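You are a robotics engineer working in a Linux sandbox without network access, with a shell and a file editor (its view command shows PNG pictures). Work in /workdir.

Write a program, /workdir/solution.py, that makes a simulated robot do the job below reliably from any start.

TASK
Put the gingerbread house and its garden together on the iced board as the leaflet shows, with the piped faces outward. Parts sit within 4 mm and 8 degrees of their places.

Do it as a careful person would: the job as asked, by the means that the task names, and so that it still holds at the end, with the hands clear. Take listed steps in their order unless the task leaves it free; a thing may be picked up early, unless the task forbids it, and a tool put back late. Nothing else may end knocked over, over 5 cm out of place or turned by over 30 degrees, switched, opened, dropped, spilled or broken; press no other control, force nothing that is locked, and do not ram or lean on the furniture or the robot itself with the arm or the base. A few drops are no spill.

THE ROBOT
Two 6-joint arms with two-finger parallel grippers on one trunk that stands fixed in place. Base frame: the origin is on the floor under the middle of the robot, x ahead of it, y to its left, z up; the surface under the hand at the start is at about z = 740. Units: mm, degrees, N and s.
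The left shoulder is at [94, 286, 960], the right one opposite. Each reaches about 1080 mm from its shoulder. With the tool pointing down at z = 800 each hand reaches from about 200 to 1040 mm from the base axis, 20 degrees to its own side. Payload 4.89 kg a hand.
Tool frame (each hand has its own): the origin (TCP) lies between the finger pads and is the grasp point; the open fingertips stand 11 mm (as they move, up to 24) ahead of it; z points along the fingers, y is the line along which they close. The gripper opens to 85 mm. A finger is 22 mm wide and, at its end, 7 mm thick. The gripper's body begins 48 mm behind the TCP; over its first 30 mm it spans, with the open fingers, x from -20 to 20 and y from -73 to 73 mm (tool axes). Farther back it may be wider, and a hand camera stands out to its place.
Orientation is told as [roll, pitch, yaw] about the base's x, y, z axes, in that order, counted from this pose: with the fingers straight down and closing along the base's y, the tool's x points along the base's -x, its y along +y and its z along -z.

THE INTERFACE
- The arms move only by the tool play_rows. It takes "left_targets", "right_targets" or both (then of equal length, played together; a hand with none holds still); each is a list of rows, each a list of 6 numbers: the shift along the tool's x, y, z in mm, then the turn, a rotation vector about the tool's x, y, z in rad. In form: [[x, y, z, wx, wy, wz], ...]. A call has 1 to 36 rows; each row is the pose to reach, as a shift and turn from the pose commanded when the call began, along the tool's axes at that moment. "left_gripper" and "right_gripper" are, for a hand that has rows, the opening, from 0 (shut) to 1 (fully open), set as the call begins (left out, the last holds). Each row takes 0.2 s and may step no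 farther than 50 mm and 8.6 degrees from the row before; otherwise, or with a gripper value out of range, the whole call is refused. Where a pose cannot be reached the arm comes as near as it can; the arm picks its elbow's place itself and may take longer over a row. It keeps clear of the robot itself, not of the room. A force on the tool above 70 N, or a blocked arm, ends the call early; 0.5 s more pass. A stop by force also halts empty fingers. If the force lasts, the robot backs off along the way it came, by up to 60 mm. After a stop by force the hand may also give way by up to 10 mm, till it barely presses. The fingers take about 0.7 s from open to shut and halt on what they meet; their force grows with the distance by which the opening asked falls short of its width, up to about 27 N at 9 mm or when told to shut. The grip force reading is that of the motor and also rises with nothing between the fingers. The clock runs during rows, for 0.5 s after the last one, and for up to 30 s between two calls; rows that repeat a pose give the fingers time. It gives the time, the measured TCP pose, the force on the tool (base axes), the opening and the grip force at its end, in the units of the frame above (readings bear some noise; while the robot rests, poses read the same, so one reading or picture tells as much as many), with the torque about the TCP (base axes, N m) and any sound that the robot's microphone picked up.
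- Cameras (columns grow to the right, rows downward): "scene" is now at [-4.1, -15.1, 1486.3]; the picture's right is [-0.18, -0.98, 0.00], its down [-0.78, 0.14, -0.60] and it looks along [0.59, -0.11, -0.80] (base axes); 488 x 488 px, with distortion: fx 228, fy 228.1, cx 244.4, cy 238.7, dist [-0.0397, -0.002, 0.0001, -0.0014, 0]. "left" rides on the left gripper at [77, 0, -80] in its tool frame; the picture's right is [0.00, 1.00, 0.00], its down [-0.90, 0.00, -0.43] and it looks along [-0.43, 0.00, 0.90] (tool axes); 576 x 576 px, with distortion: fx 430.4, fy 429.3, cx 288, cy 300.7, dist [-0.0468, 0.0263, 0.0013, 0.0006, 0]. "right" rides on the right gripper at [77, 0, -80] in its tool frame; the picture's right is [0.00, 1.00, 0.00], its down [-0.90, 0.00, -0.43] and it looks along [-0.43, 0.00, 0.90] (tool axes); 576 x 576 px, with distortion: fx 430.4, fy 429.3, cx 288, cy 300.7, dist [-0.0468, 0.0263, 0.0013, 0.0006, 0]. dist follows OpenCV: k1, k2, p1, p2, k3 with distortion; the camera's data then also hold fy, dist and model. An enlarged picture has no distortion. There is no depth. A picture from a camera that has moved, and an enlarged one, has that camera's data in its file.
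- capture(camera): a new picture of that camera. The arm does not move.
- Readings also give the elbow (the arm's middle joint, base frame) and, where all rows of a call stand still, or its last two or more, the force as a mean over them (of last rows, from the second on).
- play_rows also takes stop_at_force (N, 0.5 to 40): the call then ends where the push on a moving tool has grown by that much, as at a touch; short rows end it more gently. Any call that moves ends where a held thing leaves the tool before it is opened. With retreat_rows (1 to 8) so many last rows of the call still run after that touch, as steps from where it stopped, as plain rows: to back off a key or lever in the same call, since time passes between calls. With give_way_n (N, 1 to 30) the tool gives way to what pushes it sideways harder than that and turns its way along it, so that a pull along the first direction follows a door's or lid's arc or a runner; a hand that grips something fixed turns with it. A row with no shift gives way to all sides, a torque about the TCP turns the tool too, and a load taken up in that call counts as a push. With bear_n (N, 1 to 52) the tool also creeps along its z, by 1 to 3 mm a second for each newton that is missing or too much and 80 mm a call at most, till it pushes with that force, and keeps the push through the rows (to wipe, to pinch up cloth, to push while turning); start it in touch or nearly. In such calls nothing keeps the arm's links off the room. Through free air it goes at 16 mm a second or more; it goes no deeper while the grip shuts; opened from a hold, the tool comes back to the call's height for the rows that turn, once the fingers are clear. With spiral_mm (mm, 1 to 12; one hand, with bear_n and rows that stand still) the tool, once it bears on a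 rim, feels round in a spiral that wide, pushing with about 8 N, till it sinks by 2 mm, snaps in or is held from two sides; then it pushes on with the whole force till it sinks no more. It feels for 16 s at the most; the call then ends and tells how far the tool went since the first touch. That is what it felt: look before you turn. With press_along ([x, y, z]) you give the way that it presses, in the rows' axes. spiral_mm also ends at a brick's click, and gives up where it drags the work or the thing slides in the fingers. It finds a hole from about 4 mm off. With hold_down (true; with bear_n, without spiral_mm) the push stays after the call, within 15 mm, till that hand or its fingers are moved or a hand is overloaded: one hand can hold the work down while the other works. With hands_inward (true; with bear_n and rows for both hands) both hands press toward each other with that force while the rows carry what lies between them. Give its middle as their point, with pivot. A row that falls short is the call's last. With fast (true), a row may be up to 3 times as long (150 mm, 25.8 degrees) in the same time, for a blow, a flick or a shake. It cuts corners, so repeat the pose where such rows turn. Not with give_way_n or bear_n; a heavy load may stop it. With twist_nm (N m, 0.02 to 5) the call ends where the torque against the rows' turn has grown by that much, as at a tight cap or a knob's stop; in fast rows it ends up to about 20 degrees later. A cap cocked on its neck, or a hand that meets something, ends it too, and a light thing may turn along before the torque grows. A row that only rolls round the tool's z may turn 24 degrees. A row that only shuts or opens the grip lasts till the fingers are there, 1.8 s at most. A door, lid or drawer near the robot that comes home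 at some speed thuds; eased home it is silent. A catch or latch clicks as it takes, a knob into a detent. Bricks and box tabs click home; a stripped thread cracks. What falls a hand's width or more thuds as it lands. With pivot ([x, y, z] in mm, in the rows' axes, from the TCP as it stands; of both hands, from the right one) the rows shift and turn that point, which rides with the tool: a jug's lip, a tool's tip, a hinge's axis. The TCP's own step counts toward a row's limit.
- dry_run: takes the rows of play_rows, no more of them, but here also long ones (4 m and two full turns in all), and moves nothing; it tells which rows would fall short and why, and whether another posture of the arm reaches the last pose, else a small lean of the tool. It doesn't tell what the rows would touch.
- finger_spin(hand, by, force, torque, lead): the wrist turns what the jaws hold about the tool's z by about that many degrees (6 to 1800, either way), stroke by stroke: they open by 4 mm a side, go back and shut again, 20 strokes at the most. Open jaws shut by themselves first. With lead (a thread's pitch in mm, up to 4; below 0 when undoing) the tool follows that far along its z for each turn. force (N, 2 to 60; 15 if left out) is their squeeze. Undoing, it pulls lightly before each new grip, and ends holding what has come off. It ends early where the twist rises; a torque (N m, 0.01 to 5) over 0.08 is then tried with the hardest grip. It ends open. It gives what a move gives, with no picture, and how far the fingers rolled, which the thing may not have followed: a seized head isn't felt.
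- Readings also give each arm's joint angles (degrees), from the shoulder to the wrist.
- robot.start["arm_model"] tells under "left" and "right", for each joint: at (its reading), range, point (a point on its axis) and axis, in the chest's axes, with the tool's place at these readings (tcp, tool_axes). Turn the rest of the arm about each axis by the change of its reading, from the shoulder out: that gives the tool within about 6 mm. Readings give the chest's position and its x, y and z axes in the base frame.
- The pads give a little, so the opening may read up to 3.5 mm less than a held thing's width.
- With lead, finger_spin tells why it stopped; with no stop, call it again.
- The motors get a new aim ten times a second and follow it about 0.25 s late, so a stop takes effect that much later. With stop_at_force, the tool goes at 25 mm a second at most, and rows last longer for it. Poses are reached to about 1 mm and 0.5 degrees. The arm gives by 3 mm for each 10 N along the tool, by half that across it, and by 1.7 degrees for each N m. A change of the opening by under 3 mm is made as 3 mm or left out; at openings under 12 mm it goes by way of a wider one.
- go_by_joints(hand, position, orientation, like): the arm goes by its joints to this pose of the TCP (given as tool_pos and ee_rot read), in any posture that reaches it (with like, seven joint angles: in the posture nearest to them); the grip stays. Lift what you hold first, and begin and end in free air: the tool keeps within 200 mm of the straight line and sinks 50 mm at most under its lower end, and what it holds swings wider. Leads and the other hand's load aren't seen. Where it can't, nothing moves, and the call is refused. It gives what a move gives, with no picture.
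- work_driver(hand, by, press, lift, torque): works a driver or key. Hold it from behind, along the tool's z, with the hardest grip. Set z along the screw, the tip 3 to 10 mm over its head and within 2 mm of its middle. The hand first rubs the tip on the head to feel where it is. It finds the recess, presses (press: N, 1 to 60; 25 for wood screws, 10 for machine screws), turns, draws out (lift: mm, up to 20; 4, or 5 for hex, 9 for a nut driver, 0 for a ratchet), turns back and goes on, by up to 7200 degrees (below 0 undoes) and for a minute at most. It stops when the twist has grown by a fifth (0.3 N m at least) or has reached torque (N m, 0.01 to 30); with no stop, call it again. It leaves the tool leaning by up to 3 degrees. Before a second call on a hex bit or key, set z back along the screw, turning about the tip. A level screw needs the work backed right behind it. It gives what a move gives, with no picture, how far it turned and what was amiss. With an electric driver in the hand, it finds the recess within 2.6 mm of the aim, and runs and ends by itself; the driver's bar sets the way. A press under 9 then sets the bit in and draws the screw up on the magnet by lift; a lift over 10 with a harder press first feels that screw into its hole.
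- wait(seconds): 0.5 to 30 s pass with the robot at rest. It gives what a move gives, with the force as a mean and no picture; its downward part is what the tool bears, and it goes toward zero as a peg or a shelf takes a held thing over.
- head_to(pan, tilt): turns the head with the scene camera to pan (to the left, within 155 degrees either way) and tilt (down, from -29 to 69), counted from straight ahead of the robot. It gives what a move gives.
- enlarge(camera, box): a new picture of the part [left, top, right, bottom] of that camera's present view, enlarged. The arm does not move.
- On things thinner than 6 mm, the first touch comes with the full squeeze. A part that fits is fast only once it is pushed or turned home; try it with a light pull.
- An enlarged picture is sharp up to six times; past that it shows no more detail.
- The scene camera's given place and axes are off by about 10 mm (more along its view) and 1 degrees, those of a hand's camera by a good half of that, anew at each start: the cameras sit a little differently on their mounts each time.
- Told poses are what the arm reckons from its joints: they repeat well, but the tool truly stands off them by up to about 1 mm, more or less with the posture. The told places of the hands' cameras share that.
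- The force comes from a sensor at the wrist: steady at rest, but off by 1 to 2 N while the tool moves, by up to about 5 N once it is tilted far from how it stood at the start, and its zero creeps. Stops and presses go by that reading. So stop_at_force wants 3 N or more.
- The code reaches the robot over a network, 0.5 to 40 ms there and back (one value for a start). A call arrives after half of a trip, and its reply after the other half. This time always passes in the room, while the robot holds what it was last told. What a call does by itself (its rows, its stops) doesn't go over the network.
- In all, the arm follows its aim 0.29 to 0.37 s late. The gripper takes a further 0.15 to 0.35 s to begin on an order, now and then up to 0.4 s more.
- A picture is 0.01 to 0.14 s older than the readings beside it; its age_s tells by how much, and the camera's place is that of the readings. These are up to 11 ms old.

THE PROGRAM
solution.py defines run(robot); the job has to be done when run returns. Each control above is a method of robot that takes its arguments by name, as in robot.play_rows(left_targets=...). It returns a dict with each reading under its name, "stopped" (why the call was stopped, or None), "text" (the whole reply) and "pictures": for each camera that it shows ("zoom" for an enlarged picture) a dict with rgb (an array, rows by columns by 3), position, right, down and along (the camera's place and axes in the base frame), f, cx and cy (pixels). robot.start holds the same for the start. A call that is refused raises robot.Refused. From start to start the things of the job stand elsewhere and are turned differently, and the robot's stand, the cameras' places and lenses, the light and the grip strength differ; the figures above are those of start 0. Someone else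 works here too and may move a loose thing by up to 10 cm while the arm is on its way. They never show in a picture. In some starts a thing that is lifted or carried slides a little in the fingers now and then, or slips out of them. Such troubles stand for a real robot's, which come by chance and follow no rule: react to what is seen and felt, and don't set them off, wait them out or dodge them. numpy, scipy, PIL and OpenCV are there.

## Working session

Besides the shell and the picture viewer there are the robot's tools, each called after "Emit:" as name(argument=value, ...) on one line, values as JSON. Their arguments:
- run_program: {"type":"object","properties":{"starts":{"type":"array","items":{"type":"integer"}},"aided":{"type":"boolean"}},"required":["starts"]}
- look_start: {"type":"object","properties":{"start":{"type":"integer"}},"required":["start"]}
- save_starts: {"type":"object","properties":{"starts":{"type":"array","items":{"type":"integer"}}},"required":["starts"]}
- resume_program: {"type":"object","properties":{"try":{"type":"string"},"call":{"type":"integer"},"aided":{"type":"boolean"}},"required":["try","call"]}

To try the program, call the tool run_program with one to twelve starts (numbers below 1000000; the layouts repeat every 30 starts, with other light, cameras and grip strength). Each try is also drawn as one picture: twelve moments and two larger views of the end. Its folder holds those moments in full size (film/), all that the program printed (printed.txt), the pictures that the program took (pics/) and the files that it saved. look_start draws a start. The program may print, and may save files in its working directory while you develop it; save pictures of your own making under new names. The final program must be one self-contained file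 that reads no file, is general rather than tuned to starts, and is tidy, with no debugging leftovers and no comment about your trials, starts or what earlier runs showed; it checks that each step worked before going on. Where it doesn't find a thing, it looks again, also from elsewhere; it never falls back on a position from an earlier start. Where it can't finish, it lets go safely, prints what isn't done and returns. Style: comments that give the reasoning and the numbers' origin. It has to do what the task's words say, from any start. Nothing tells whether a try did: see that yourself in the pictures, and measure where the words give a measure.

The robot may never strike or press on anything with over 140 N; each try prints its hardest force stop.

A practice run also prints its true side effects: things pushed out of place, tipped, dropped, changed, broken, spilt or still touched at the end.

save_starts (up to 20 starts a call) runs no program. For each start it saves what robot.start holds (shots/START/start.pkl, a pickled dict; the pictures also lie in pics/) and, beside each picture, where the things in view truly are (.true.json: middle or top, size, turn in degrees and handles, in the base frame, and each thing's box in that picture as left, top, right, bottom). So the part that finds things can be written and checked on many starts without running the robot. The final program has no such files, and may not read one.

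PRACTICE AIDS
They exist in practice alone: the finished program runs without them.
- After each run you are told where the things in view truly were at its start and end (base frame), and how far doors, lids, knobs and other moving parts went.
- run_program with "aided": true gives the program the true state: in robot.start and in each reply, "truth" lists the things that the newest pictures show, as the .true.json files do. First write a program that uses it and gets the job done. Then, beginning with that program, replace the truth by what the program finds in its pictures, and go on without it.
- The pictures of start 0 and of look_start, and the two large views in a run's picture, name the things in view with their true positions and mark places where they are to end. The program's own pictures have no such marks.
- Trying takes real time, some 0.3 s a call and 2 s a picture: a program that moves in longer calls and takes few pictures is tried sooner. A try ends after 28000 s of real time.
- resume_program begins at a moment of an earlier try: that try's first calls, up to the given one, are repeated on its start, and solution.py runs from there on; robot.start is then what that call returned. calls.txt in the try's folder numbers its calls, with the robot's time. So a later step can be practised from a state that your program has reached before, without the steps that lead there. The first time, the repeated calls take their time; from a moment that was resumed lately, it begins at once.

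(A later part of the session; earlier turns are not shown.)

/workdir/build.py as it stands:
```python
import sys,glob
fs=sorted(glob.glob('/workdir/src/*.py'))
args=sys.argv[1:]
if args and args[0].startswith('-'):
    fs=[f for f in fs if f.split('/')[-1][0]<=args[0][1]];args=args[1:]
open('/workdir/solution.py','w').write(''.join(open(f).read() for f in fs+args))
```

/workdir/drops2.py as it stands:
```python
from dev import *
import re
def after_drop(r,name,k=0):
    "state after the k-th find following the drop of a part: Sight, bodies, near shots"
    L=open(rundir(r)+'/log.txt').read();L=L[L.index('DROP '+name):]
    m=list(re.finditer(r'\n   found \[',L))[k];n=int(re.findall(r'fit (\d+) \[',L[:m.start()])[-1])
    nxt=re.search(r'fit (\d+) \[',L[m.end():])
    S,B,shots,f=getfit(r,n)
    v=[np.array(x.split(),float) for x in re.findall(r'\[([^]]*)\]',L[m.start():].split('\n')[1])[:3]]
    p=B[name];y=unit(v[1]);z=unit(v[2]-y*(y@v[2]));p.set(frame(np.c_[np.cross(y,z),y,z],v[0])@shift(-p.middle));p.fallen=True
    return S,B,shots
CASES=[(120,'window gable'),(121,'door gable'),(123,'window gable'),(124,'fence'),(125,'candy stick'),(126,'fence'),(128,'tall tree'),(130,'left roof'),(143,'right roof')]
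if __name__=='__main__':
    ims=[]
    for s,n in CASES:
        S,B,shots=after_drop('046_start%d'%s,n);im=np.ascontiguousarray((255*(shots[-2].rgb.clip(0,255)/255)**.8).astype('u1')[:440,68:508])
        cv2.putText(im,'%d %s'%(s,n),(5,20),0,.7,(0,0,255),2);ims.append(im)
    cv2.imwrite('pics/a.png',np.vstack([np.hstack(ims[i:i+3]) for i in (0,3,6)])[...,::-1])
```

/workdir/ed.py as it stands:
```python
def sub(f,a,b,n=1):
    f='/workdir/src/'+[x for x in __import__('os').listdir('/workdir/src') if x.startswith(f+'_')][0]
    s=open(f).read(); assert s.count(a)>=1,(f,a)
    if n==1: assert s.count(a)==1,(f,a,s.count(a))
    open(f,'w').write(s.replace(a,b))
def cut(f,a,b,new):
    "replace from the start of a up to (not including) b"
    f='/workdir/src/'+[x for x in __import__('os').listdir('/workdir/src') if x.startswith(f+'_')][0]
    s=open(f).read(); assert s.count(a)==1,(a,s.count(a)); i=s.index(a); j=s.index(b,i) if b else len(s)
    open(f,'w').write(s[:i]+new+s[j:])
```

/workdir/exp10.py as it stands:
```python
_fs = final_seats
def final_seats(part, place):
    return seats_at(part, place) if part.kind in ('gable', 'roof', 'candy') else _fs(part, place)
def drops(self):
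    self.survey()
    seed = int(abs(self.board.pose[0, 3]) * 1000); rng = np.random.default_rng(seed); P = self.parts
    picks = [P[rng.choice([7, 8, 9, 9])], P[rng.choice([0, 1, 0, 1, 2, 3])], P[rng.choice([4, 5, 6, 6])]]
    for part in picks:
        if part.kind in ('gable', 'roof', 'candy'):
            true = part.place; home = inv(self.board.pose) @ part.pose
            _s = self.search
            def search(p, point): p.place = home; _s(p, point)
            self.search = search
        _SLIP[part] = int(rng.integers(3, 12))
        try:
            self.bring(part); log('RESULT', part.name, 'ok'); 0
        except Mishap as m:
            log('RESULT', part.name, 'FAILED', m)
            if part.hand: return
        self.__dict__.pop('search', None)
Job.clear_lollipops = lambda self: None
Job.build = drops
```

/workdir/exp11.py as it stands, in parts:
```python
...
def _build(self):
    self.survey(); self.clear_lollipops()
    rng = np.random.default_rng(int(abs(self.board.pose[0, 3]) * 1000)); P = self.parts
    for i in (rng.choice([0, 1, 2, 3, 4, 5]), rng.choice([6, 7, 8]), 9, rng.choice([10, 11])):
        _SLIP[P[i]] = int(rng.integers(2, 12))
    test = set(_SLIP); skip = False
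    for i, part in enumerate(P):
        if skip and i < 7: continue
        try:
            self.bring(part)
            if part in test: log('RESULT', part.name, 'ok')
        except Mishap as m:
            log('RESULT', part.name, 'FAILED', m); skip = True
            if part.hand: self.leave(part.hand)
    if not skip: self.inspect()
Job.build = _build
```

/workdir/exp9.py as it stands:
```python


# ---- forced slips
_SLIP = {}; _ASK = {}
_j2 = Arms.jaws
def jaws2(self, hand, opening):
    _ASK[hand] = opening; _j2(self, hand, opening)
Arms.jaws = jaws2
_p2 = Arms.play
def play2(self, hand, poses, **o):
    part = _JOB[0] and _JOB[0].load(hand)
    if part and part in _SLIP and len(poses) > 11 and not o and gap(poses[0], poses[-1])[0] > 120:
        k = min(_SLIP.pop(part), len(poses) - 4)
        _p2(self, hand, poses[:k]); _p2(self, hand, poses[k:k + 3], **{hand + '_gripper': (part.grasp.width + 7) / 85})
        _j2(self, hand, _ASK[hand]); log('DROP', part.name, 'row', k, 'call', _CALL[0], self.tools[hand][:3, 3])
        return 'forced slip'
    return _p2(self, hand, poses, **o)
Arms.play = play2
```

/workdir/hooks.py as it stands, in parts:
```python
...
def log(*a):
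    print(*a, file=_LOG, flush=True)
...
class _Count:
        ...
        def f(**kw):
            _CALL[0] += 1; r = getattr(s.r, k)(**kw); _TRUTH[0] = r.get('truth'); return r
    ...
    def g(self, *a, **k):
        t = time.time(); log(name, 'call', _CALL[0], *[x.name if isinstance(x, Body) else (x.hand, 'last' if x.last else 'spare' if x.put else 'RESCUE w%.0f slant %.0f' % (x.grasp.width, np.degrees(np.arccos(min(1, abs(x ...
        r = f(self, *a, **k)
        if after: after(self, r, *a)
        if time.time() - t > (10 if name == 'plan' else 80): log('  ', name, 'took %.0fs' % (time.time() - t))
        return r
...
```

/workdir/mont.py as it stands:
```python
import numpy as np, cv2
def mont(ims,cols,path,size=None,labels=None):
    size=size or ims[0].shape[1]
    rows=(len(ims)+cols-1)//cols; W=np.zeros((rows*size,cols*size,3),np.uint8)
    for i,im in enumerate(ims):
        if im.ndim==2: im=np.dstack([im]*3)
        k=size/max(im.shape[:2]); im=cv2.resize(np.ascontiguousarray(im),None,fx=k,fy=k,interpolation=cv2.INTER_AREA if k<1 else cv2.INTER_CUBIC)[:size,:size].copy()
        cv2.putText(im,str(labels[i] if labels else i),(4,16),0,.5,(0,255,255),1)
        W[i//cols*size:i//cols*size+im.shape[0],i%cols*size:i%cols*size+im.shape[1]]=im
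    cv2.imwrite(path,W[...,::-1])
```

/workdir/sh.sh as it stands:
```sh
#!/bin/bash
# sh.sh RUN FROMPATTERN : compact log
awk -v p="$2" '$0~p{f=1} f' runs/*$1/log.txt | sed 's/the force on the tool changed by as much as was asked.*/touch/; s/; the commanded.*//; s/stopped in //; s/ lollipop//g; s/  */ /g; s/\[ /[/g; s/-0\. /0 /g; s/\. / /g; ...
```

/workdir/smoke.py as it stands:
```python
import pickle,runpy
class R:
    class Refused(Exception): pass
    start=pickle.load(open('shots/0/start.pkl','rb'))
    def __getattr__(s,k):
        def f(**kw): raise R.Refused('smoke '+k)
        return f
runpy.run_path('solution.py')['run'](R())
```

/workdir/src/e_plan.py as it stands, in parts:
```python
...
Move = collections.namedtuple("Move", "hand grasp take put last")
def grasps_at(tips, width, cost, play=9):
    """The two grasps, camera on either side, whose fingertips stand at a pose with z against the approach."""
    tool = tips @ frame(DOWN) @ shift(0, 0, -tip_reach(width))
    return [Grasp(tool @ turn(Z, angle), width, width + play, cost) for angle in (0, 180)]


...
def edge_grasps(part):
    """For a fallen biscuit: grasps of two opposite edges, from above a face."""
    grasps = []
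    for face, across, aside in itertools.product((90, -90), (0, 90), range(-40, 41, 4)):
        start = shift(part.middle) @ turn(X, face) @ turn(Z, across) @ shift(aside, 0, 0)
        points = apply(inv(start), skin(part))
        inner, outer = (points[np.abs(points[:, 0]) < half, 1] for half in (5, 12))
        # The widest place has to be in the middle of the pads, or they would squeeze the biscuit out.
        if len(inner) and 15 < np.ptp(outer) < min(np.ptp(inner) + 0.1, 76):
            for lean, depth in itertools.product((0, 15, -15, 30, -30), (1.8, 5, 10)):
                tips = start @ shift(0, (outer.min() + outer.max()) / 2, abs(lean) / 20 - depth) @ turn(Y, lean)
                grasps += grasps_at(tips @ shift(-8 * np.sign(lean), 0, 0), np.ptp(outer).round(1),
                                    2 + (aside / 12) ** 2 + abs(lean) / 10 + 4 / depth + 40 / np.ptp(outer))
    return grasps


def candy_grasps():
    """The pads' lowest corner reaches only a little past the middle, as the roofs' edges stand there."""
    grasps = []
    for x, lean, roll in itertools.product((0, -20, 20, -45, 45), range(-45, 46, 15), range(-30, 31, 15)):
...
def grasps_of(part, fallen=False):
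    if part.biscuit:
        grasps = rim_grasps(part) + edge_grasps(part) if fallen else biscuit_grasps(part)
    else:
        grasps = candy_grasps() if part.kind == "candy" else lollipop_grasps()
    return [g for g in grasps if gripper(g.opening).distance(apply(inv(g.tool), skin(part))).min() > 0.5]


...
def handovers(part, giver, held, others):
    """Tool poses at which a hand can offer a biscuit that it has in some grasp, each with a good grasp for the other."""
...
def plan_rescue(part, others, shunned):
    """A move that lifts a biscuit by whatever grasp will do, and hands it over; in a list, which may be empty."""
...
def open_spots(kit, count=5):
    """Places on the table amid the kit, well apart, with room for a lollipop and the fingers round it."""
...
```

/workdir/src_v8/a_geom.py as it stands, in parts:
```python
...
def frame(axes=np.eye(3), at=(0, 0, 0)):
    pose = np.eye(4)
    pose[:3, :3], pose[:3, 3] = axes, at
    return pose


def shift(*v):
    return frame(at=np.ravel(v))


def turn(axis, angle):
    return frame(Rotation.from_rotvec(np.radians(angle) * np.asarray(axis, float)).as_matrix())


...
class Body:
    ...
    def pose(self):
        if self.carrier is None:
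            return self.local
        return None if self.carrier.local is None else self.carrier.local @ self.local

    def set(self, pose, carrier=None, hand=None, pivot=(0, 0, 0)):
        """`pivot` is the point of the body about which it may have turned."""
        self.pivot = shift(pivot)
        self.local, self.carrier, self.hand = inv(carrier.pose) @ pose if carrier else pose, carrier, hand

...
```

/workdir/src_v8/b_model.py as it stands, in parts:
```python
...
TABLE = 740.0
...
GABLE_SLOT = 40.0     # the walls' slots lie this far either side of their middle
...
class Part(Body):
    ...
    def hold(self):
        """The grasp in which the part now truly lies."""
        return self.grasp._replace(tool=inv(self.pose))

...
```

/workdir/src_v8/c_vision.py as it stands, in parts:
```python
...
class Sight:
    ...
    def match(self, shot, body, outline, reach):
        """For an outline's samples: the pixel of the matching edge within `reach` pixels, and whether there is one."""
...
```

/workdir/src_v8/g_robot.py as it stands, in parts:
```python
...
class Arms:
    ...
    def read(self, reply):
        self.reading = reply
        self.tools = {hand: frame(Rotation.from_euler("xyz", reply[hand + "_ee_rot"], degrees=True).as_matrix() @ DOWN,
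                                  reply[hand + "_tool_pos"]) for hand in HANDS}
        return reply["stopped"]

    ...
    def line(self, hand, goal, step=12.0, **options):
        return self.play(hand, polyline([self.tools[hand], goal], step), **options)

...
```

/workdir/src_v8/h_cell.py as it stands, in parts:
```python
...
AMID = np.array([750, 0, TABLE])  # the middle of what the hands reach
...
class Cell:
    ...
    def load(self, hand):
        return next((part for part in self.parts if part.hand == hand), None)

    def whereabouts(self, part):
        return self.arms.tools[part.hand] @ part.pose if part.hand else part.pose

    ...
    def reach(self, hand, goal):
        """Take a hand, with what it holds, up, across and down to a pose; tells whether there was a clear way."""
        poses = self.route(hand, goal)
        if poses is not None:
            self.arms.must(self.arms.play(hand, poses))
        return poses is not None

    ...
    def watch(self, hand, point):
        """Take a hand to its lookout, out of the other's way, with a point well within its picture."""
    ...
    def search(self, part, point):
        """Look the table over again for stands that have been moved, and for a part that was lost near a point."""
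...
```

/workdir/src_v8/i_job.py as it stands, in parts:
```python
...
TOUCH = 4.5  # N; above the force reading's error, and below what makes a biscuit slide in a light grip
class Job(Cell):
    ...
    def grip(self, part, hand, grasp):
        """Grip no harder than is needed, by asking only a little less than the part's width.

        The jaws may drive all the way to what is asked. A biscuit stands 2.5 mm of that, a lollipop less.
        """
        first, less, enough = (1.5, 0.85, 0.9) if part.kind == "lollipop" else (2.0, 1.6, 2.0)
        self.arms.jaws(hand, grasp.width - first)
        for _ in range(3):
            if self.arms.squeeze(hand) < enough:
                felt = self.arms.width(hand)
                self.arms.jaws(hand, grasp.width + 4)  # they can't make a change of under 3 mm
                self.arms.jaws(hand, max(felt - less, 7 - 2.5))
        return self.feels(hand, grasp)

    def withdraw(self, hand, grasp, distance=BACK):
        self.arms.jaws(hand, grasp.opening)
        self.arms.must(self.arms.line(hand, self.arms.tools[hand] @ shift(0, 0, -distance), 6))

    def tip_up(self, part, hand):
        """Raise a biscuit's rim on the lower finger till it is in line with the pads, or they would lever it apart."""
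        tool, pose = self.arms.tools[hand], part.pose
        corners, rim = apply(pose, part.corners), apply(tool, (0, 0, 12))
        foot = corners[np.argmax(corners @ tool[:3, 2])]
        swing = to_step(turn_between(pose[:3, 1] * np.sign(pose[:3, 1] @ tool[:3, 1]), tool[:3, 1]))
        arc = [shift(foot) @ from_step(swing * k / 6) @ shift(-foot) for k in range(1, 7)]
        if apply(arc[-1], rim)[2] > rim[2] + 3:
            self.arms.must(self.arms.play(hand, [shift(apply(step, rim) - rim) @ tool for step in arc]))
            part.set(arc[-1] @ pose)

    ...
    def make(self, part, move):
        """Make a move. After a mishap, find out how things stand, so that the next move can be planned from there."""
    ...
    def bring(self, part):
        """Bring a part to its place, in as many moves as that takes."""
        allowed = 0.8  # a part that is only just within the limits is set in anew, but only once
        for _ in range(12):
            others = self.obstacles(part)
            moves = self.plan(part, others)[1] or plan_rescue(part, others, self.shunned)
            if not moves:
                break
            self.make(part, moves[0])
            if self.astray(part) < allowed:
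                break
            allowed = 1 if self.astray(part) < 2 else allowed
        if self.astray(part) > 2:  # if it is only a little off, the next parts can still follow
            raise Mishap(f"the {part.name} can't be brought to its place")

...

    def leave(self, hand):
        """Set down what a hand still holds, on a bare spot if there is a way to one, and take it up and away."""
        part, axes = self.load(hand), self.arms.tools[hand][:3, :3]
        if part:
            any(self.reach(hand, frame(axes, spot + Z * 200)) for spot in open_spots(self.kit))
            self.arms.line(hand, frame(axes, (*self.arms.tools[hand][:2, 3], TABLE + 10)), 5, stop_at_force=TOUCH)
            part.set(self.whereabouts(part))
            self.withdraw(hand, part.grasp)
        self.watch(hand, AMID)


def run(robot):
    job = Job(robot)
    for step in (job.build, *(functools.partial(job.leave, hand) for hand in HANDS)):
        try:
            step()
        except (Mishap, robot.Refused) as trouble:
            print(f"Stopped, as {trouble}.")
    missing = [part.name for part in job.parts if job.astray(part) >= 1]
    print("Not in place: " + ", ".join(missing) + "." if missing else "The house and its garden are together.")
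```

```bash
cd /workdir && ./sh.sh 046_start124 "DROP fence" 170 | grep -v -E "^ f[0-9]+ s[0-9]+ *$"| sed -n 6,34p; grep -h -A14 "RESCUE w[1-9][0-9]" runs/04[46]*/log.txt | grep -E "RESCUE w[1-9][0-9]|jaws" | sed -E 's/take call [0-9]+//; s/ +/ /g' | awk '/RESCUE/{printf "\n"} {printf "%s;", $0}' | cut -c1-200
```

```text
 f103 s199 fence [0.4 -1.9 -1.3 -2.9 -0.9 1.2] 0.67;
 f104 s199 fence [1.2 -1.9 -1.1 -10.7 -5.2 -2.4] 0.65;
 f105 s199 fence [0.9 -2.6 1.9 -4.8 -0.5 1.6] 0.67;
face call 563 fence 
 found [765.6 -13.8 757.2] y [-0.2 -0.01 -0.98] z [0.98 0.08 -0.2 ] ('gingerbread fence', array([2.6, 0.2, -2.8]), 68, 96.0)
 red [852 45.7 761.1] -8.8; yellow [634.7 -135.4 750.6] 44.4;
plan call 565 fence 
 cost inf moves 0
take call 567 fence ('left', 'RESCUE w56 slant 90', 'tilt 11/-1')
 f106 s209 fence [0.7 0 -1.1 -1.4 -1 -1.4] 0.56; garden rack [-0.3 -0.2 0.3 0 0 -0.1] 0.94;
 jaws 54.0 -> 55.2, 1.8 N
 jaws 53.6 -> 55.2, 2.3 N
hand_over call 584 fence
 f107 s212 fence [0.4 -1.6 2.2 -5.7 0 -0.1] 0.36;
 f108 s212 fence [1.5 -2.3 3.9 -9.4 -0.2 -0.2] 0.43;
 f109 s212 fence [-0.1 0.7 0.3 -0.3 -0.2 0.1] 0.53;
 f110 s215 fence [-0.2 -1.9 -1.3 1.3 0 0.4] 0.68;
 f111 s215 fence [0.2 -2.4 -2.8 0 0 0.4] 0.60;
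 f112 s215 fence [-0.2 0.5 0.9 1.2 0 0.2] 0.67;
 f113 s218 fence [-0.1 -0.2 -0.2 -0.1 0 0.1] 0.66;
 f114 s218 fence [0.3 -0.8 -1.4 -1.5 0.1 -0.1] 0.65;
 f115 s218 fence [-0.2 0 0.5 0.3 0 0.2] 0.70;
 jaws 5.0 -> 6.7, 3.5 N
 handed right 6.7 3.5
plan call 610 fence 
 cost 18.2 moves 2
 plan took 81s
put call 611 fence ('right', 'spare', 'tilt 7/7') fence
 f116 s221 fence [-1.9 -0.3 -0.8 -0.1 0.3 0 ] 0.78; house rack [0.4 -0.3 0.1 0 0 0.2] 0.91;

 fence ('left', 'RESCUE w56 slant 90', 'tilt 5/-1'); jaws 54.0 -> 55.2, 1.8 N; jaws 53.6 -> 54.8, 2.0 N; jaws 53.2 -> 54.8, 2.2 N; jaws 53.2 -> 54.8, 2.1 N;
 fence ('right', 'RESCUE w56 slant 90', 'tilt 0/-1'); jaws 54.0 -> 54.8, 2.8 N; jaws 53.2 -> 54.5, 4.8 N;
 fence ('right', 'RESCUE w56 slant 90', 'tilt 0/-1'); jaws 52.9 -> 53.5, 0.7 N;
 fence ('left', 'RESCUE w56 slant 90', 'tilt 0/-1');
 right wall ('right', 'RESCUE w70 slant 90', 'tilt 14/-1'); jaws 68.0 -> 69.2, 1.5 N; jaws 67.6 -> 68.8, 3.1 N;
 fence ('right', 'RESCUE w56 slant 90', 'tilt 4/-1'); jaws 54.0 -> 55.2, 1.9 N; jaws 53.6 -> 54.9, 2.9 N; jaws 53.3 -> 54.9, 3.7 N;
 fence ('right', 'RESCUE w36 slant 90', 'tilt 25/-1'); jaws 30.8 -> 31.7, 3.0 N;
 fence ('right', 'RESCUE w36 slant 90', 'tilt 19/-1'); jaws 31.5 -> 31.9, 2.2 N; jaws 30.3 -> 31.2, 6.3 N;
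 fence ('right', 'RESCUE w36 slant 90', 'tilt 19/-1'); jaws 32.0 -> 32.4, 1.6 N; jaws 29.1 -> 29.5, 2.6 N;
 fence ('right', 'RESCUE w36 slant 90', 'tilt 35/-1');
 fence ('left', 'RESCUE w56 slant 90', 'tilt 7/-1'); jaws 54.0 -> 54.0, 5.2 N;
 tall tree ('left', 'RESCUE w36 slant 90', 'tilt 0/-1'); jaws 33.6 -> 35.6, 5.6 N; jaws 5.0 -> 5.9, 30.7 N;
 right wall ('right', 'RESCUE w70 slant 90', 'tilt 18/-1'); jaws 68.0 -> 68.9, 2.0 N; jaws 67.3 -> 68.9, 2.6 N; jaws 67.3 -> 68.9, 3.2 N;
 left wall ('right', 'RESCUE w70 slant 90', 'tilt 19/-1'); jaws 68.0 -> 69.2, 2.2 N; jaws 67.6 -> 68.8, 1.8 N; jaws 67.2 -> 68.8, 2.7 N; jaws 67.2 -> 68.8, 3.1 N;
 tall tree ('left', 'RESCUE w36 slant 90', 'tilt 0/-1'); jaws 33.6 -> 35.5, 5.8 N; jaws 5.0 -> 7.2, 8.6 N;
 fence ('left', 'RESCUE w56 slant 90', 'tilt 14/-1'); jaws 54.0 -> 55.2, 2.4 N;
 right wall ('right', 'RESCUE w70 slant 90', 'tilt 20/-1'); jaws 68.0 -> 68.8, 2.0 N; jaws 5.0 -> 6.8, 5.3 N;
 fence ('left', 'RESCUE w56 slant 90', 'tilt 11/-1'); jaws 54.0 -> 54.8, 2.5 N;
 fence ('left', 'RESCUE w56 slant 90', 'tilt 12/-1'); jaws 54.0 -> 55.1, 1.9 N; jaws 53.5 -> 54.7, 3.5 N;
 right wall ('right', 'RESCUE w70 slant 90', 'tilt 19/-1'); jaws 68.0 -> 69.1, 1.3 N; jaws 67.5 -> 68.8, 1.8 N; jaws 67.2 -> 68.8, 2.6 N; jaws 5.0 -> 6.7, 3.6 N;
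 fence ('left', 'RESCUE w56 slant 90', 'tilt 11/-1'); jaws 54.0 -> 55.2, 1.8 N; jaws 53.6 -> 55.2, 2.3 N;
 fence ('left', 'RESCUE w36 slant 90', 'tilt 33/-1'); jaws 34.0 -> 35.1, 4.6 N; jaws 5.0 -> 6.0, 6.5 N;
 short tree ('right', 'RESCUE w36 slant 90', 'tilt 24/-1'); jaws 33.6 -> 35.3, 9.2 N; jaws 5.0 -> 5.9, 0.4 N;
 short tree ('left', 'RESCUE w60 slant 90', 'tilt 1/-1'); jaws 58.0 -> 59.7, 3.2 N;
 short tree ('left', 'RESCUE w60 slant 90', 'tilt 1/-1'); jaws 58.0 -> 59.7, 3.6 N; jaws 5.0 -> 7.2, 5.1 N;
 right wall ('right', 'RESCUE w70 slant 90', 'tilt 11/-1'); jaws 68.0 -> 67.9, 4.3 N; jaws 5.0 -> 5.6, 5.9 N;
 fence ('left', 'RESCUE w56 slant 90', 'tilt 0/-1'); jaws 52.6 -> 52.8, 1.2 N; jaws 50.5 -> 51.4, 0.7 N;
 fence ('left', 'RESCUE w36 slant 90', 'tilt 35/-1'); jaws 34.0 -> 34.8, 2.7 N;
 tall tree ('left', 'RESCUE w36 slant 90', 'tilt 0/-1'); jaws 33.6 -> 35.5, 6.1 N; jaws 5.0 -> 6.8, 9.7 N;
 tall tree ('right', 'RESCUE w25 slant 90', 'tilt 10/-1'); jaws 23.4 -> 25.6, 7.0 N; jaws 5.0 -> 6.8, 31.1 N;
 fence ('right', 'RESCUE w36 slant 90', 'tilt 1/-1'); jaws 34.0 -> 35.2, 2.1 N; jaws 5.0 -> 5.6, 32.8 N;
```

```bash
cd /workdir && export OMP_NUM_THREADS=1; cat > t.py <<'E'
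from dev import *
import re
for d in sorted(glob.glob('runs/033_*')+glob.glob('runs/04[156]_*')):
    L=open(d+'/log.txt').read();ev=[]
    for seg in re.split(r'\n(?=take call)',L)[1:]:
        name=re.match(r'take call \d+ ([a-z ]+) \(',seg).group(1)
        if 'RESCUE' in seg[:80] or 'lollipop' in name or 'DROP' in seg: continue
        body=re.split(r'\n(check|search|plan) ',seg)[0]
        if '\nput' not in body and 'held thing left' not in body: continue
        w=re.search(r'width ([\d.]+) force ([\d.]+)',body)
        fits=re.findall(r'fit (\d+) \[[^]]*\] '+name+r' \[([^]]*)\] ([\d.]+); (?:board|garden|house)',body.split('\nput')[-1]) if '\nput' in body else []
        big=[np.array(f[1].split(),float) for f in fits];big=[v for v in big if np.linalg.norm(v[[0,2]])>2.5 or abs(v[4])>3]
        m=re.search(r'MISHAP.*',body)
        if m and 'left the tool' in m.group(0): ev.append('%s OUT %s'%(name,w and w.groups()))
        elif big: ev.append('%s x%.0f z%.0f r%.0f F%s'%(name,*big[0][[0,2,4]],w.group(2)))
    if ev: print(d[5:],'; '.join(ev))
E
python3 t.py
```

```text
033_start1 left wall x-2 z-2 r0 F25.3; right roof x-0 z-2 r0 F7.2; left roof OUT ('6.0', '26.0')
033_start17 tall tree x-0 z-4 r0 F9.2
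033_start21 left wall x-2 z-3 r3 F6.4; window gable x-2 z-2 r0 F4.2
033_start3 right wall x0 z-4 r-0 F30.8; left roof x-0 z-2 r-0 F31.6
033_start4 right roof x-5 z0 r0 F24.9
033_start9 left roof x3 z2 r-0 F29.9
041_start36 left roof x-1 z-6 r0 F5.5; fence x-2 z-2 r3 F18.7
041_start37 right wall x-0 z5 r1 F5.1; short tree x-2 z-2 r2 F6.3; fence OUT ('5.6', '31.4')
041_start38 right wall x0 z-3 r-0 F25.3; right roof x-0 z-4 r0 F7.5; tall tree x1 z-5 r-0 F6.6; fence x1 z-0 r-3 F6.8
041_start40 left roof x0 z-3 r0 F35.7; fence x2 z3 r-0 F38.6
041_start43 right wall x-1 z2 r0 F22.8; fence x-2 z1 r-0 F23.9
041_start44 window gable x-2 z-12 r0 F6.9; left roof x1 z-4 r-0 F9.0; tall tree x1 z-2 r-0 F9.4
041_start48 left wall x2 z-4 r-3 F5.4; right roof x-0 z-3 r-0 F7.3
041_start50 tall tree x-1 z-3 r-0 F6.8; fence x-5 z-2 r0 F6.6
041_start55 fence OUT ('6.0', '26.2')
045_start102 left wall x-2 z-2 r3 F4.5; door gable x-4 z-4 r2 F5.6; window gable x-8 z-10 r5 F4.6; fence x2 z-2 r-0 F4.4
045_start103 candy stick x2 z0 r-1 F5.0
045_start107 right wall x3 z-1 r-0 F22.6; tall tree x2 z-1 r0 F6.1
045_start109 door gable x-4 z-2 r2 F8.0; right roof x1 z-4 r-0 F7.5
045_start110 fence x-2 z-2 r0 F6.6
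045_start111 left wall x1 z-2 r-0 F35.7; tall tree x2 z1 r-0 F8.5
045_start112 left wall x4 z-7 r-4 F31.3; right roof x1 z-4 r-0 F32.4; tall tree x-1 z-5 r1 F9.5
045_start113 fence x-4 z-2 r0 F7.9
046_start121 right wall x2 z-2 r-0 F27.4; left wall x-2 z-3 r0 F27.2
046_start124 right roof x0 z-6 r0 F19.8; candy stick x1 z-2 r0 F4.1; short tree x1 z-2 r-1 F20.5
046_start125 left roof x2 z-1 r-0 F31.7; tall tree x2 z-2 r0 F5.6
046_start127 right roof x4 z-2 r-3 F19.2; left roof x0 z-3 r-0 F19.6; short tree x-3 z-2 r2 F20.8
046_start128 fence x-2 z-2 r1 F7.8
046_start130 fence x3 z1 r-1 F35.6
046_start143 left wall x1 z-3 r-3 F6.6
```

```bash
cd /workdir && export OMP_NUM_THREADS=1; cat > t.py <<'E'
from ed import *
sub('i','max(felt - less, 7 - 2.5)','max(felt - less, grasp.width - 2.5)')
sub('i','''    def tip_up(self, part, hand):''','''    def set_down(self, part):
        """Lower a held part onto the table, at a bare spot if there is a way to one, and let it go."""
        hand, axes = part.hand, self.arms.tools[part.hand][:3, :3]
        any(self.reach(hand, frame(axes, spot + Z * 200)) for spot in open_spots(self.kit))
        self.arms.line(hand, frame(axes, (*self.arms.tools[hand][:2, 3], TABLE + 10)), 5, stop_at_force=TOUCH)
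        part.set(self.whereabouts(part))
        self.withdraw(hand, part.grasp)

    def tip_up(self, part, hand):''')
cut('i','    def leave(self, hand):','\n\ndef run(robot)','''    def leave(self, hand):
        """Take a hand up and away, without what it may still hold."""
        if self.load(hand):
            self.set_down(self.load(hand))
        self.watch(hand, AMID)
''')
sub('i','''            if not moves:
                break
            self.make(part, moves[0])
            if self.astray''','''            if moves:
                self.make(part, moves[0])
            elif part.hand:  # it sits so badly in the fingers that it has to be taken afresh
                self.set_down(part)
                self.search(part, part.pose[:3, 3])
            else:
                break
            if self.astray''')
sub('e','''    if part.hand:
        return [Move(part.hand, part.grasp, None, None, False)]
''','''    if part.hand:
        return [Move(part.hand, part.grasp, None, None, False)] * any(handovers(part, part.hand, part.hold(), others))
''')
sub('e','''40 / np.ptp(outer))
    return grasps
''','''40 / np.ptp(outer))
    if part.kind == "gable":  # too wide for the jaws; but one fingertip just fits into a slot, to grip the leg beside it
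        for face, side, height, lean in itertools.product((90, -90), (-1, 1), (22, 14), (0, 10, -10)):
            tips = shift(side * (GABLE_SLOT + 3.5 + 9.4), 0, height) @ turn(X, face) @ turn(Z, 90) @ shift(0, 0, -1.2)
            grasps += grasps_at(tips @ turn(Y, lean) @ shift(0, 0, abs(lean) / 6), 13.7, 9 + abs(lean) / 4 - height / 10, 5.1)
    return grasps
''')
E
python3 t.py; cat > t.py <<'E'
from drops2 import *
for s,n in CASES:
    S,B,shots=after_drop('046_start%d'%s,n);p=B[n];t=time.time()
    m=plan_rescue(p,[b for b in S.bodies if b is not p and b.pose is not None],[])
    print(s,n,[(x.hand,x.grasp.width,x.grasp.cost) for x in m],'%.0fs'%(time.time()-t))
print(len([g for g in grasps_of(B['door gable'],True) if g.width==13.7]),len(edge_grasps(B['door gable'])))
E
python3 t.py; cat exp4.py
```

```text
120 window gable [('left', 13.7, 6.8)] 2s
121 door gable [] 1s
123 window gable [('left', 13.7, 6.8)] 1s
124 fence [('left', np.float64(56.0), np.float64(4.936507936507937))] 1s
125 candy stick [] 0s
126 fence [] 0s
128 tall tree [] 1s
130 left roof [('right', 7, 8.487272727272726)] 3s
143 right roof [] 1s
48 48

def restore(robot, r):
    for c in('left','right','scene'): robot.start['pictures'][c]=robot.capture(camera=c)['pictures'][c]
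    job=Job(robot)
    f=pickle.load(open(r,'rb'))['after'];B={b.name:b for b in job.sight.bodies};job.sight.mounts=dict(f['mounts']);job.sight.doubts={}
    for k,(l,c,h) in f['bodies'].items(): B[k].local,B[k].carrier,B[k].hand=l,B.get(c),h
    return job
```

```bash
cd /workdir && sed -i 's/^    picks = .*/    picks = [P[2], P[3], P[9]]/' exp10.py && python3 build.py hooks.py exp9.py exp10.py && python3 smoke.py | tail -1 | cut -c1-60
```

```text
Not in place: right wall, left wall, door gable, window gabl
```

Emit:
run_program(starts=[150,151,153,154,156,158,161,162], aided=true)

```text
start 150: the program ran to its end; ended at 929 s after 551 calls; force stops 0; side effects: none; picture: runs/047_start150/film.png
truly, at the start (base frame, mm): iced cake board middle [709.0, -69.0, 755.0], turned 101.0 degrees; gingerbread wall middle [814.0, -331.0, 785.0], turned 114.0 degrees; door gable middle [704.0, -379.0, 812.0], turned 114.0 degrees; gingerbread roof middle [659.0, 254.0, 797.0], turned 91.0 degrees; gingerbread wall middle [759.0, -355.0, 785.0], turned 114.0 degrees; window gable middle [649.0, -403.0, 812.0], turned 114.0 degrees; gingerbread roof middle [599.0, 253.0, 797.0], turned 91.0 degrees; tall tree biscuit middle [721.0, 185.0, 794.0], turned 91.0 degrees; short tree biscuit middle [718.0, 325.0, 780.0], turned 91.0 degrees; gingerbread fence middle [719.0, 255.0, 768.0], turned 91.0 degrees; red lollipop middle [533.0, 270.0, 748.0], turned 9.0 degrees; yellow lollipop middle [899.0, 149.0, 748.0], turned -58.0 degrees; candy stick middle [834.0, 257.0, 765.0], turned 91.0 degrees; leaflet middle [392.0, -126.0, 873.0], turned 94.0 degrees; biscuit rack middle [719.0, 255.0, 752.0], turned 91.0 degrees; biscuit rack middle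 [732.0, -367.0, 751.0], turned 114.0 degrees
truly, at the end (base frame, mm): iced cake board middle [709.0, -69.0, 755.0], turned 101.0 degrees; gingerbread wall middle [814.0, -331.0, 785.0], turned 114.0 degrees; door gable middle [703.0, -378.0, 812.0], turned 113.0 degrees; gingerbread roof middle [659.0, 254.0, 797.0], turned 91.0 degrees; gingerbread wall middle [759.0, -355.0, 785.0], turned 114.0 degrees; window gable middle [350.0, 173.0, 743.0], turned -59.0 degrees; gingerbread roof middle [599.0, 253.0, 797.0], turned 91.0 degrees; tall tree biscuit middle [721.0, 185.0, 794.0], turned 91.0 degrees; short tree biscuit middle [718.0, 325.0, 780.0], turned 91.0 degrees; gingerbread fence middle [719.0, 255.0, 768.0], turned 91.0 degrees; red lollipop middle [533.0, 270.0, 748.0], turned 9.0 degrees; yellow lollipop middle [899.0, 149.0, 748.0], turned -58.0 degrees; candy stick middle [834.0, 257.0, 765.0], turned 91.0 degrees
Trying again, as the arm stopped: forced slip.
Trying again, as the arm stopped: forced slip.
Trying again, as the arm stopped: stopped in row 12 (right hand): the held thing left the tool; the commanded pose is now the measured one.
Trying again, as the window gable has slid in the fingers.
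Trying again, as the window gable has slid in the fingers.
Not in place: right wall, left wall, window gable, right roof, left roof, candy stick, tall tree, short tree, fence, red lollipop, yellow lollipop.

start 151: the program ran to its end; ended at 433 s after 216 calls; force stops 0; side effects: none; picture: runs/047_start151/film.png
truly, at the start (base frame, mm): iced cake board middle [815.0, -231.0, 755.0], turned 78.0 degrees; gingerbread wall middle [859.0, -512.0, 785.0], turned 80.0 degrees; door gable middle [741.0, -491.0, 812.0], turned 80.0 degrees; gingerbread roof middle [677.0, 94.0, 797.0], turned 89.0 degrees; gingerbread wall middle [800.0, -501.0, 785.0], turned 80.0 degrees; window gable middle [682.0, -480.0, 812.0], turned 80.0 degrees; gingerbread roof middle [617.0, 95.0, 797.0], turned 89.0 degrees; tall tree biscuit middle [736.0, 23.0, 794.0], turned 89.0 degrees; short tree biscuit middle [738.0, 163.0, 780.0], turned 89.0 degrees; gingerbread fence middle [737.0, 93.0, 768.0], turned 89.0 degrees; red lollipop middle [646.0, -10.0, 754.0], turned -129.0 degrees; yellow lollipop middle [798.0, -61.0, 748.0], turned 178.0 degrees; candy stick middle [852.0, 91.0, 765.0], turned 89.0 degrees; leaflet middle [454.0, -248.0, 873.0], turned 85.0 degrees; biscuit rack middle [737.0, 93.0, 752.0], turned 89.0 degrees; biscuit rack middle [770.0, -496.0, 751.0], turned 80.0 degrees
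truly, at the end (base frame, mm): iced cake board middle [815.0, -231.0, 755.0], turned 78.0 degrees; gingerbread wall middle [859.0, -514.0, 785.0], turned 79.0 degrees; door gable middle [740.0, -491.0, 812.0], turned 80.0 degrees; gingerbread roof middle [677.0, 94.0, 797.0], turned 89.0 degrees; gingerbread wall middle [807.0, -503.0, 785.0], turned 80.0 degrees; window gable middle [625.0, -509.0, 757.0], turned 79.0 degrees; gingerbread roof middle [617.0, 95.0, 797.0], turned 89.0 degrees; tall tree biscuit middle [736.0, 23.0, 794.0], turned 89.0 degrees; short tree biscuit middle [738.0, 163.0, 780.0], turned 89.0 degrees; gingerbread fence middle [737.0, 93.0, 768.0], turned 89.0 degrees; red lollipop middle [646.0, -10.0, 754.0], turned -129.0 degrees; yellow lollipop middle [798.0, -61.0, 748.0], turned 178.0 degrees; candy stick middle [852.0, 91.0, 765.0], turned 89.0 degrees
Trying again, as the arm stopped: forced slip.
Trying again, as the arm stopped: forced slip.
Trying again, as the window gable or its seat isn't where it should be.
Not in place: right wall, left wall, window gable, right roof, left roof, candy stick, tall tree, short tree, fence, red lollipop, yellow lollipop.

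start 153: the program ran to its end; ended at 792 s after 420 calls; force stops 0; side effects: none; picture: runs/047_start153/film.png
truly, at the start (base frame, mm): iced cake board middle [743.0, -91.0, 755.0], turned 93.0 degrees; gingerbread wall middle [865.0, -356.0, 785.0], turned 91.0 degrees; door gable middle [745.0, -359.0, 812.0], turned 91.0 degrees; gingerbread roof middle [688.0, 198.0, 797.0], turned 89.0 degrees; gingerbread wall middle [805.0, -357.0, 785.0], turned 91.0 degrees; window gable middle [685.0, -360.0, 812.0], turned 91.0 degrees; gingerbread roof middle [628.0, 200.0, 797.0], turned 89.0 degrees; tall tree biscuit middle [746.0, 127.0, 794.0], turned 89.0 degrees; short tree biscuit middle [750.0, 267.0, 780.0], turned 89.0 degrees; gingerbread fence middle [748.0, 197.0, 768.0], turned 89.0 degrees; red lollipop middle [751.0, 355.0, 748.0], turned -123.0 degrees; yellow lollipop middle [591.0, 212.0, 748.0], turned -27.0 degrees; candy stick middle [863.0, 194.0, 765.0], turned 89.0 degrees; leaflet middle [425.0, -20.0, 873.0], turned 95.0 degrees; biscuit rack middle [775.0, -358.0, 751.0], turned 91.0 degrees; biscuit rack middle [748.0, 197.0, 752.0], turned 89.0 degrees
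truly, at the end (base frame, mm): iced cake board middle [742.0, -90.0, 755.0], turned 93.0 degrees; gingerbread wall middle [865.0, -356.0, 785.0], turned 91.0 degrees; door gable middle [744.0, -357.0, 812.0], turned 92.0 degrees; gingerbread roof middle [688.0, 198.0, 797.0], turned 89.0 degrees; gingerbread wall middle [805.0, -357.0, 785.0], turned 91.0 degrees; window gable middle [687.0, -361.0, 812.0], turned 91.0 degrees; gingerbread roof middle [628.0, 200.0, 797.0], turned 89.0 degrees; tall tree biscuit middle [746.0, 127.0, 794.0], turned 89.0 degrees; short tree biscuit middle [750.0, 267.0, 780.0], turned 89.0 degrees; gingerbread fence middle [825.0, -86.0, 774.0], turned 92.0 degrees; red lollipop middle [751.0, 355.0, 748.0], turned -123.0 degrees; yellow lollipop middle [591.0, 212.0, 748.0], turned -27.0 degrees; candy stick middle [863.0, 194.0, 765.0], turned 89.0 degrees
Trying again, as the arm stopped: forced slip.
Trying again, as the arm stopped: forced slip.
Trying again, as the arm stopped: forced slip.
Not in place: right wall, left wall, right roof, left roof, candy stick, tall tree, short tree, red lollipop, yellow lollipop.

start 154: the program ran to its end; ended at 613 s after 323 calls; force stops 0; side effects: none; picture: runs/047_start154/film.png
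truly, at the start (base frame, mm): iced cake board middle [822.0, -251.0, 755.0], turned -82.0 degrees; gingerbread wall middle [818.0, -488.0, 785.0], turned 98.0 degrees; door gable middle [699.0, -506.0, 812.0], turned 98.0 degrees; gingerbread roof middle [731.0, 22.0, 797.0], turned 99.0 degrees; gingerbread wall middle [759.0, -497.0, 785.0], turned 98.0 degrees; window gable middle [640.0, -515.0, 812.0], turned 98.0 degrees; gingerbread roof middle [671.0, 13.0, 797.0], turned 99.0 degrees; tall tree biscuit middle [800.0, -38.0, 794.0], turned 99.0 degrees; short tree biscuit middle [780.0, 100.0, 780.0], turned 99.0 degrees; gingerbread fence middle [790.0, 31.0, 768.0], turned 99.0 degrees; red lollipop middle [856.0, 64.0, 758.0], turned -11.0 degrees; yellow lollipop middle [618.0, -128.0, 748.0], turned 65.0 degrees; candy stick middle [904.0, 48.0, 765.0], turned 99.0 degrees; leaflet middle [460.0, -375.0, 873.0], turned 84.0 degrees; biscuit rack middle [729.0, -502.0, 751.0], turned 98.0 degrees; biscuit rack middle [790.0, 31.0, 752.0], turned 99.0 degrees
truly, at the end (base frame, mm): iced cake board middle [822.0, -251.0, 755.0], turned -82.0 degrees; gingerbread wall middle [818.0, -488.0, 785.0], turned 98.0 degrees; door gable middle [701.0, -508.0, 812.0], turned 98.0 degrees; gingerbread roof middle [731.0, 22.0, 797.0], turned 99.0 degrees; gingerbread wall middle [766.0, -496.0, 785.0], turned 98.0 degrees; window gable middle [641.0, -516.0, 812.0], turned 99.0 degrees; gingerbread roof middle [671.0, 13.0, 797.0], turned 99.0 degrees; tall tree biscuit middle [800.0, -38.0, 794.0], turned 99.0 degrees; short tree biscuit middle [780.0, 100.0, 780.0], turned 99.0 degrees; gingerbread fence middle [771.0, 0.0, 768.0], turned 82.0 degrees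; red lollipop middle [857.0, 64.0, 758.0], turned -11.0 degrees; yellow lollipop middle [618.0, -128.0, 748.0], turned 65.0 degrees; candy stick middle [904.0, 48.0, 765.0], turned 99.0 degrees
Trying again, as the arm stopped: forced slip.
Trying again, as the window gable isn't where it was.
Trying again, as the arm stopped: forced slip.
Not in place: right wall, left wall, right roof, left roof, candy stick, tall tree, short tree, fence, red lollipop, yellow lollipop.

start 156: the program ran to its end; ended at 668 s after 359 calls; force stops 0; side effects: none; picture: runs/047_start156/film.png
truly, at the start (base frame, mm): iced cake board middle [773.0, -176.0, 755.0], turned 85.0 degrees; gingerbread wall middle [911.0, -410.0, 785.0], turned 94.0 degrees; door gable middle [791.0, -418.0, 812.0], turned 94.0 degrees; gingerbread roof middle [756.0, 146.0, 797.0], turned 91.0 degrees; gingerbread wall middle [851.0, -414.0, 785.0], turned 94.0 degrees; window gable middle [732.0, -422.0, 812.0], turned 94.0 degrees; gingerbread roof middle [696.0, 146.0, 797.0], turned 91.0 degrees; tall tree biscuit middle [817.0, 77.0, 794.0], turned 91.0 degrees; short tree biscuit middle [816.0, 217.0, 780.0], turned 91.0 degrees; gingerbread fence middle [816.0, 147.0, 768.0], turned 91.0 degrees; red lollipop middle [1012.0, -18.0, 747.0], turned -148.0 degrees; yellow lollipop middle [986.0, 172.0, 748.0], turned 150.0 degrees; candy stick middle [931.0, 148.0, 765.0], turned 91.0 degrees; leaflet middle [498.0, -65.0, 873.0], turned 79.0 degrees; biscuit rack middle [816.0, 147.0, 752.0], turned 91.0 degrees
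truly, at the end (base frame, mm): iced cake board middle [773.0, -176.0, 755.0], turned 85.0 degrees; gingerbread wall middle [911.0, -410.0, 785.0], turned 94.0 degrees; door gable middle [783.0, -178.0, 819.0], turned 86.0 degrees; gingerbread roof middle [747.0, 146.0, 797.0], turned 90.0 degrees; gingerbread wall middle [851.0, -414.0, 785.0], turned 94.0 degrees; window gable middle [733.0, -421.0, 812.0], turned 94.0 degrees; gingerbread roof middle [687.0, 146.0, 797.0], turned 90.0 degrees; tall tree biscuit middle [808.0, 77.0, 794.0], turned 90.0 degrees; short tree biscuit middle [812.0, 217.0, 780.0], turned 90.0 degrees; gingerbread fence middle [855.0, -182.0, 774.0], turned 86.0 degrees; red lollipop middle [1012.0, -18.0, 747.0], turned -148.0 degrees; yellow lollipop middle [986.0, 172.0, 748.0], turned 150.0 degrees; candy stick middle [927.0, 148.0, 765.0], turned 90.0 degrees
Trying again, as the arm stopped: forced slip.
Trying again, as the arm stopped: forced slip.
Not in place: right wall, left wall, right roof, left roof, candy stick, tall tree, short tree, red lollipop, yellow lollipop.

start 158: the program ran to its end; ended at 773 s after 414 calls; force stops 0; side effects: none; picture: runs/047_start158/film.png
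truly, at the start (base frame, mm): iced cake board middle [765.0, -197.0, 755.0], turned 85.0 degrees; gingerbread wall middle [851.0, -486.0, 785.0], turned 111.0 degrees; door gable middle [739.0, -528.0, 812.0], turned 111.0 degrees; gingerbread roof middle [718.0, 71.0, 797.0], turned 88.0 degrees; gingerbread wall middle [795.0, -507.0, 785.0], turned 111.0 degrees; window gable middle [683.0, -550.0, 812.0], turned 111.0 degrees; gingerbread roof middle [658.0, 73.0, 797.0], turned 88.0 degrees; tall tree biscuit middle [776.0, 0.0, 794.0], turned 88.0 degrees; short tree biscuit middle [780.0, 140.0, 780.0], turned 88.0 degrees; gingerbread fence middle [778.0, 70.0, 768.0], turned 88.0 degrees; red lollipop middle [908.0, -147.0, 748.0], turned 175.0 degrees; yellow lollipop middle [936.0, -64.0, 748.0], turned -76.0 degrees; candy stick middle [893.0, 66.0, 765.0], turned 88.0 degrees; leaflet middle [499.0, -261.0, 873.0], turned 87.0 degrees; biscuit rack middle [778.0, 70.0, 752.0], turned 88.0 degrees
truly, at the end (base frame, mm): iced cake board middle [765.0, -197.0, 755.0], turned 85.0 degrees; gingerbread wall middle [852.0, -486.0, 785.0], turned 110.0 degrees; door gable middle [740.0, -527.0, 812.0], turned 111.0 degrees; gingerbread roof middle [718.0, 71.0, 797.0], turned 88.0 degrees; gingerbread wall middle [796.0, -507.0, 785.0], turned 110.0 degrees; window gable middle [682.0, -549.0, 812.0], turned 111.0 degrees; gingerbread roof middle [658.0, 73.0, 797.0], turned 88.0 degrees; tall tree biscuit middle [776.0, 0.0, 794.0], turned 88.0 degrees; short tree biscuit middle [780.0, 140.0, 780.0], turned 88.0 degrees; gingerbread fence middle [847.0, -203.0, 774.0], turned 84.0 degrees; red lollipop middle [908.0, -147.0, 748.0], turned 175.0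 degrees; yellow lollipop middle [936.0, -64.0, 748.0], turned -76.0 degrees; candy stick middle [893.0, 66.0, 765.0], turned 88.0 degrees
Trying again, as the arm stopped: forced slip.
Trying again, as the arm stopped: forced slip.
Trying again, as the arm stopped: forced slip.
Not in place: right wall, left wall, right roof, left roof, candy stick, tall tree, short tree, red lollipop, yellow lollipop.

start 161: the program ran to its end; ended at 1574 s after 666 calls; force stops 0; side effects: none; picture: runs/047_start161/film.png
truly, at the start (base frame, mm): iced cake board middle [786.0, -125.0, 755.0], turned 86.0 degrees; gingerbread wall middle [918.0, -450.0, 785.0], turned 66.0 degrees; door gable middle [808.0, -402.0, 812.0], turned 66.0 degrees; gingerbread roof middle [744.0, 153.0, 797.0], turned 86.0 degrees; gingerbread wall middle [863.0, -426.0, 785.0], turned 66.0 degrees; window gable middle [753.0, -378.0, 812.0], turned 66.0 degrees; gingerbread roof middle [684.0, 157.0, 797.0], turned 86.0 degrees; tall tree biscuit middle [799.0, 79.0, 794.0], turned 86.0 degrees; short tree biscuit middle [809.0, 219.0, 780.0], turned 86.0 degrees; gingerbread fence middle [804.0, 149.0, 768.0], turned 86.0 degrees; red lollipop middle [980.0, 30.0, 748.0], turned 146.0 degrees; yellow lollipop middle [677.0, 47.0, 752.0], turned -10.0 degrees; candy stick middle [919.0, 141.0, 765.0], turned 86.0 degrees; leaflet middle [495.0, -249.0, 873.0], turned 94.0 degrees; biscuit rack middle [836.0, -414.0, 751.0], turned 66.0 degrees; biscuit rack middle [804.0, 149.0, 752.0], turned 86.0 degrees
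truly, at the end (base frame, mm): iced cake board middle [786.0, -125.0, 755.0], turned 86.0 degrees; gingerbread wall middle [918.0, -450.0, 785.0], turned 66.0 degrees; door gable middle [679.0, -346.0, 756.0], turned 59.0 degrees; gingerbread roof middle [744.0, 153.0, 797.0], turned 86.0 degrees; gingerbread wall middle [863.0, -426.0, 785.0], turned 66.0 degrees; window gable middle [684.0, -346.0, 749.0], turned 64.0 degrees; gingerbread roof middle [684.0, 157.0, 797.0], turned 86.0 degrees; tall tree biscuit middle [799.0, 79.0, 794.0], turned 86.0 degrees; short tree biscuit middle [809.0, 219.0, 780.0], turned 86.0 degrees; gingerbread fence middle [869.0, -131.0, 774.0], turned 86.0 degrees; red lollipop middle [980.0, 30.0, 748.0], turned 146.0 degrees; yellow lollipop middle [677.0, 47.0, 752.0], turned -10.0 degrees; candy stick middle [919.0, 141.0, 765.0], turned 86.0 degrees
Trying again, as the arm stopped: forced slip.
Trying again, as the window gable isn't where it was.
Trying again, as the window gable isn't where it was.
Trying again, as the window gable isn't where it was.
Trying again, as the window gable isn't where it was.
Trying again, as the window gable isn't where it was.
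Trying again, as the fingers met something on their way to the window gable.
Trying again, as the window gable isn't where it was.
Trying again, as the window gable isn't where it was.
Trying again, as the window gable isn't where it was.
Trying again, as the window gable isn't where it was.
Trying again, as the window gable isn't where it was.
Trying again, as the fingers met something on their way to the window gable.
Trying again, as the arm stopped: forced slip.
Not in place: right wall, left wall, door gable, window gable, right roof, left roof, candy stick, tall tree, short tree, red lollipop, yellow lollipop.

start 162: the program ran to its end; ended at 664 s after 340 calls; force stops 0; side effects: none; picture: runs/047_start162/film.png
truly, at the start (base frame, mm): iced cake board middle [775.0, -83.0, 755.0], turned 92.0 degrees; gingerbread wall middle [821.0, -353.0, 785.0], turned 102.0 degrees; door gable middle [704.0, -378.0, 812.0], turned 102.0 degrees; gingerbread roof middle [679.0, 240.0, 797.0], turned 88.0 degrees; gingerbread wall middle [763.0, -366.0, 785.0], turned 102.0 degrees; window gable middle [645.0, -390.0, 812.0], turned 102.0 degrees; gingerbread roof middle [619.0, 242.0, 797.0], turned 88.0 degrees; tall tree biscuit middle [736.0, 168.0, 794.0], turned 88.0 degrees; short tree biscuit middle [742.0, 308.0, 780.0], turned 88.0 degrees; gingerbread fence middle [739.0, 238.0, 768.0], turned 88.0 degrees; red lollipop middle [635.0, 135.0, 754.0], turned 112.0 degrees; yellow lollipop middle [803.0, 344.0, 752.0], turned -120.0 degrees; candy stick middle [854.0, 233.0, 765.0], turned 88.0 degrees; leaflet middle [474.0, -189.0, 873.0], turned 84.0 degrees; biscuit rack middle [733.0, -372.0, 751.0], turned 102.0 degrees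; biscuit rack middle [739.0, 238.0, 752.0], turned 88.0 degrees
truly, at the end (base frame, mm): iced cake board middle [775.0, -83.0, 755.0], turned 92.0 degrees; gingerbread wall middle [821.0, -353.0, 785.0], turned 102.0 degrees; door gable middle [705.0, -380.0, 812.0], turned 102.0 degrees; gingerbread roof middle [679.0, 240.0, 797.0], turned 88.0 degrees; gingerbread wall middle [763.0, -366.0, 785.0], turned 102.0 degrees; window gable middle [645.0, -391.0, 812.0], turned 102.0 degrees; gingerbread roof middle [619.0, 242.0, 797.0], turned 88.0 degrees; tall tree biscuit middle [736.0, 168.0, 794.0], turned 88.0 degrees; short tree biscuit middle [742.0, 308.0, 780.0], turned 88.0 degrees; gingerbread fence middle [818.0, 243.0, 753.0], turned -3.0 degrees; red lollipop middle [635.0, 135.0, 754.0], turned 112.0 degrees; yellow lollipop middle [803.0, 344.0, 752.0], turned -120.0 degrees; candy stick middle [855.0, 233.0, 765.0], turned 88.0 degrees
Trying again, as the arm stopped: forced slip.
Trying again, as the arm stopped: forced slip.
Trying again, as the arm stopped: forced slip.
Not in place: right wall, left wall, right roof, left roof, candy stick, tall tree, short tree, fence, red lollipop, yellow lollipop.
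```

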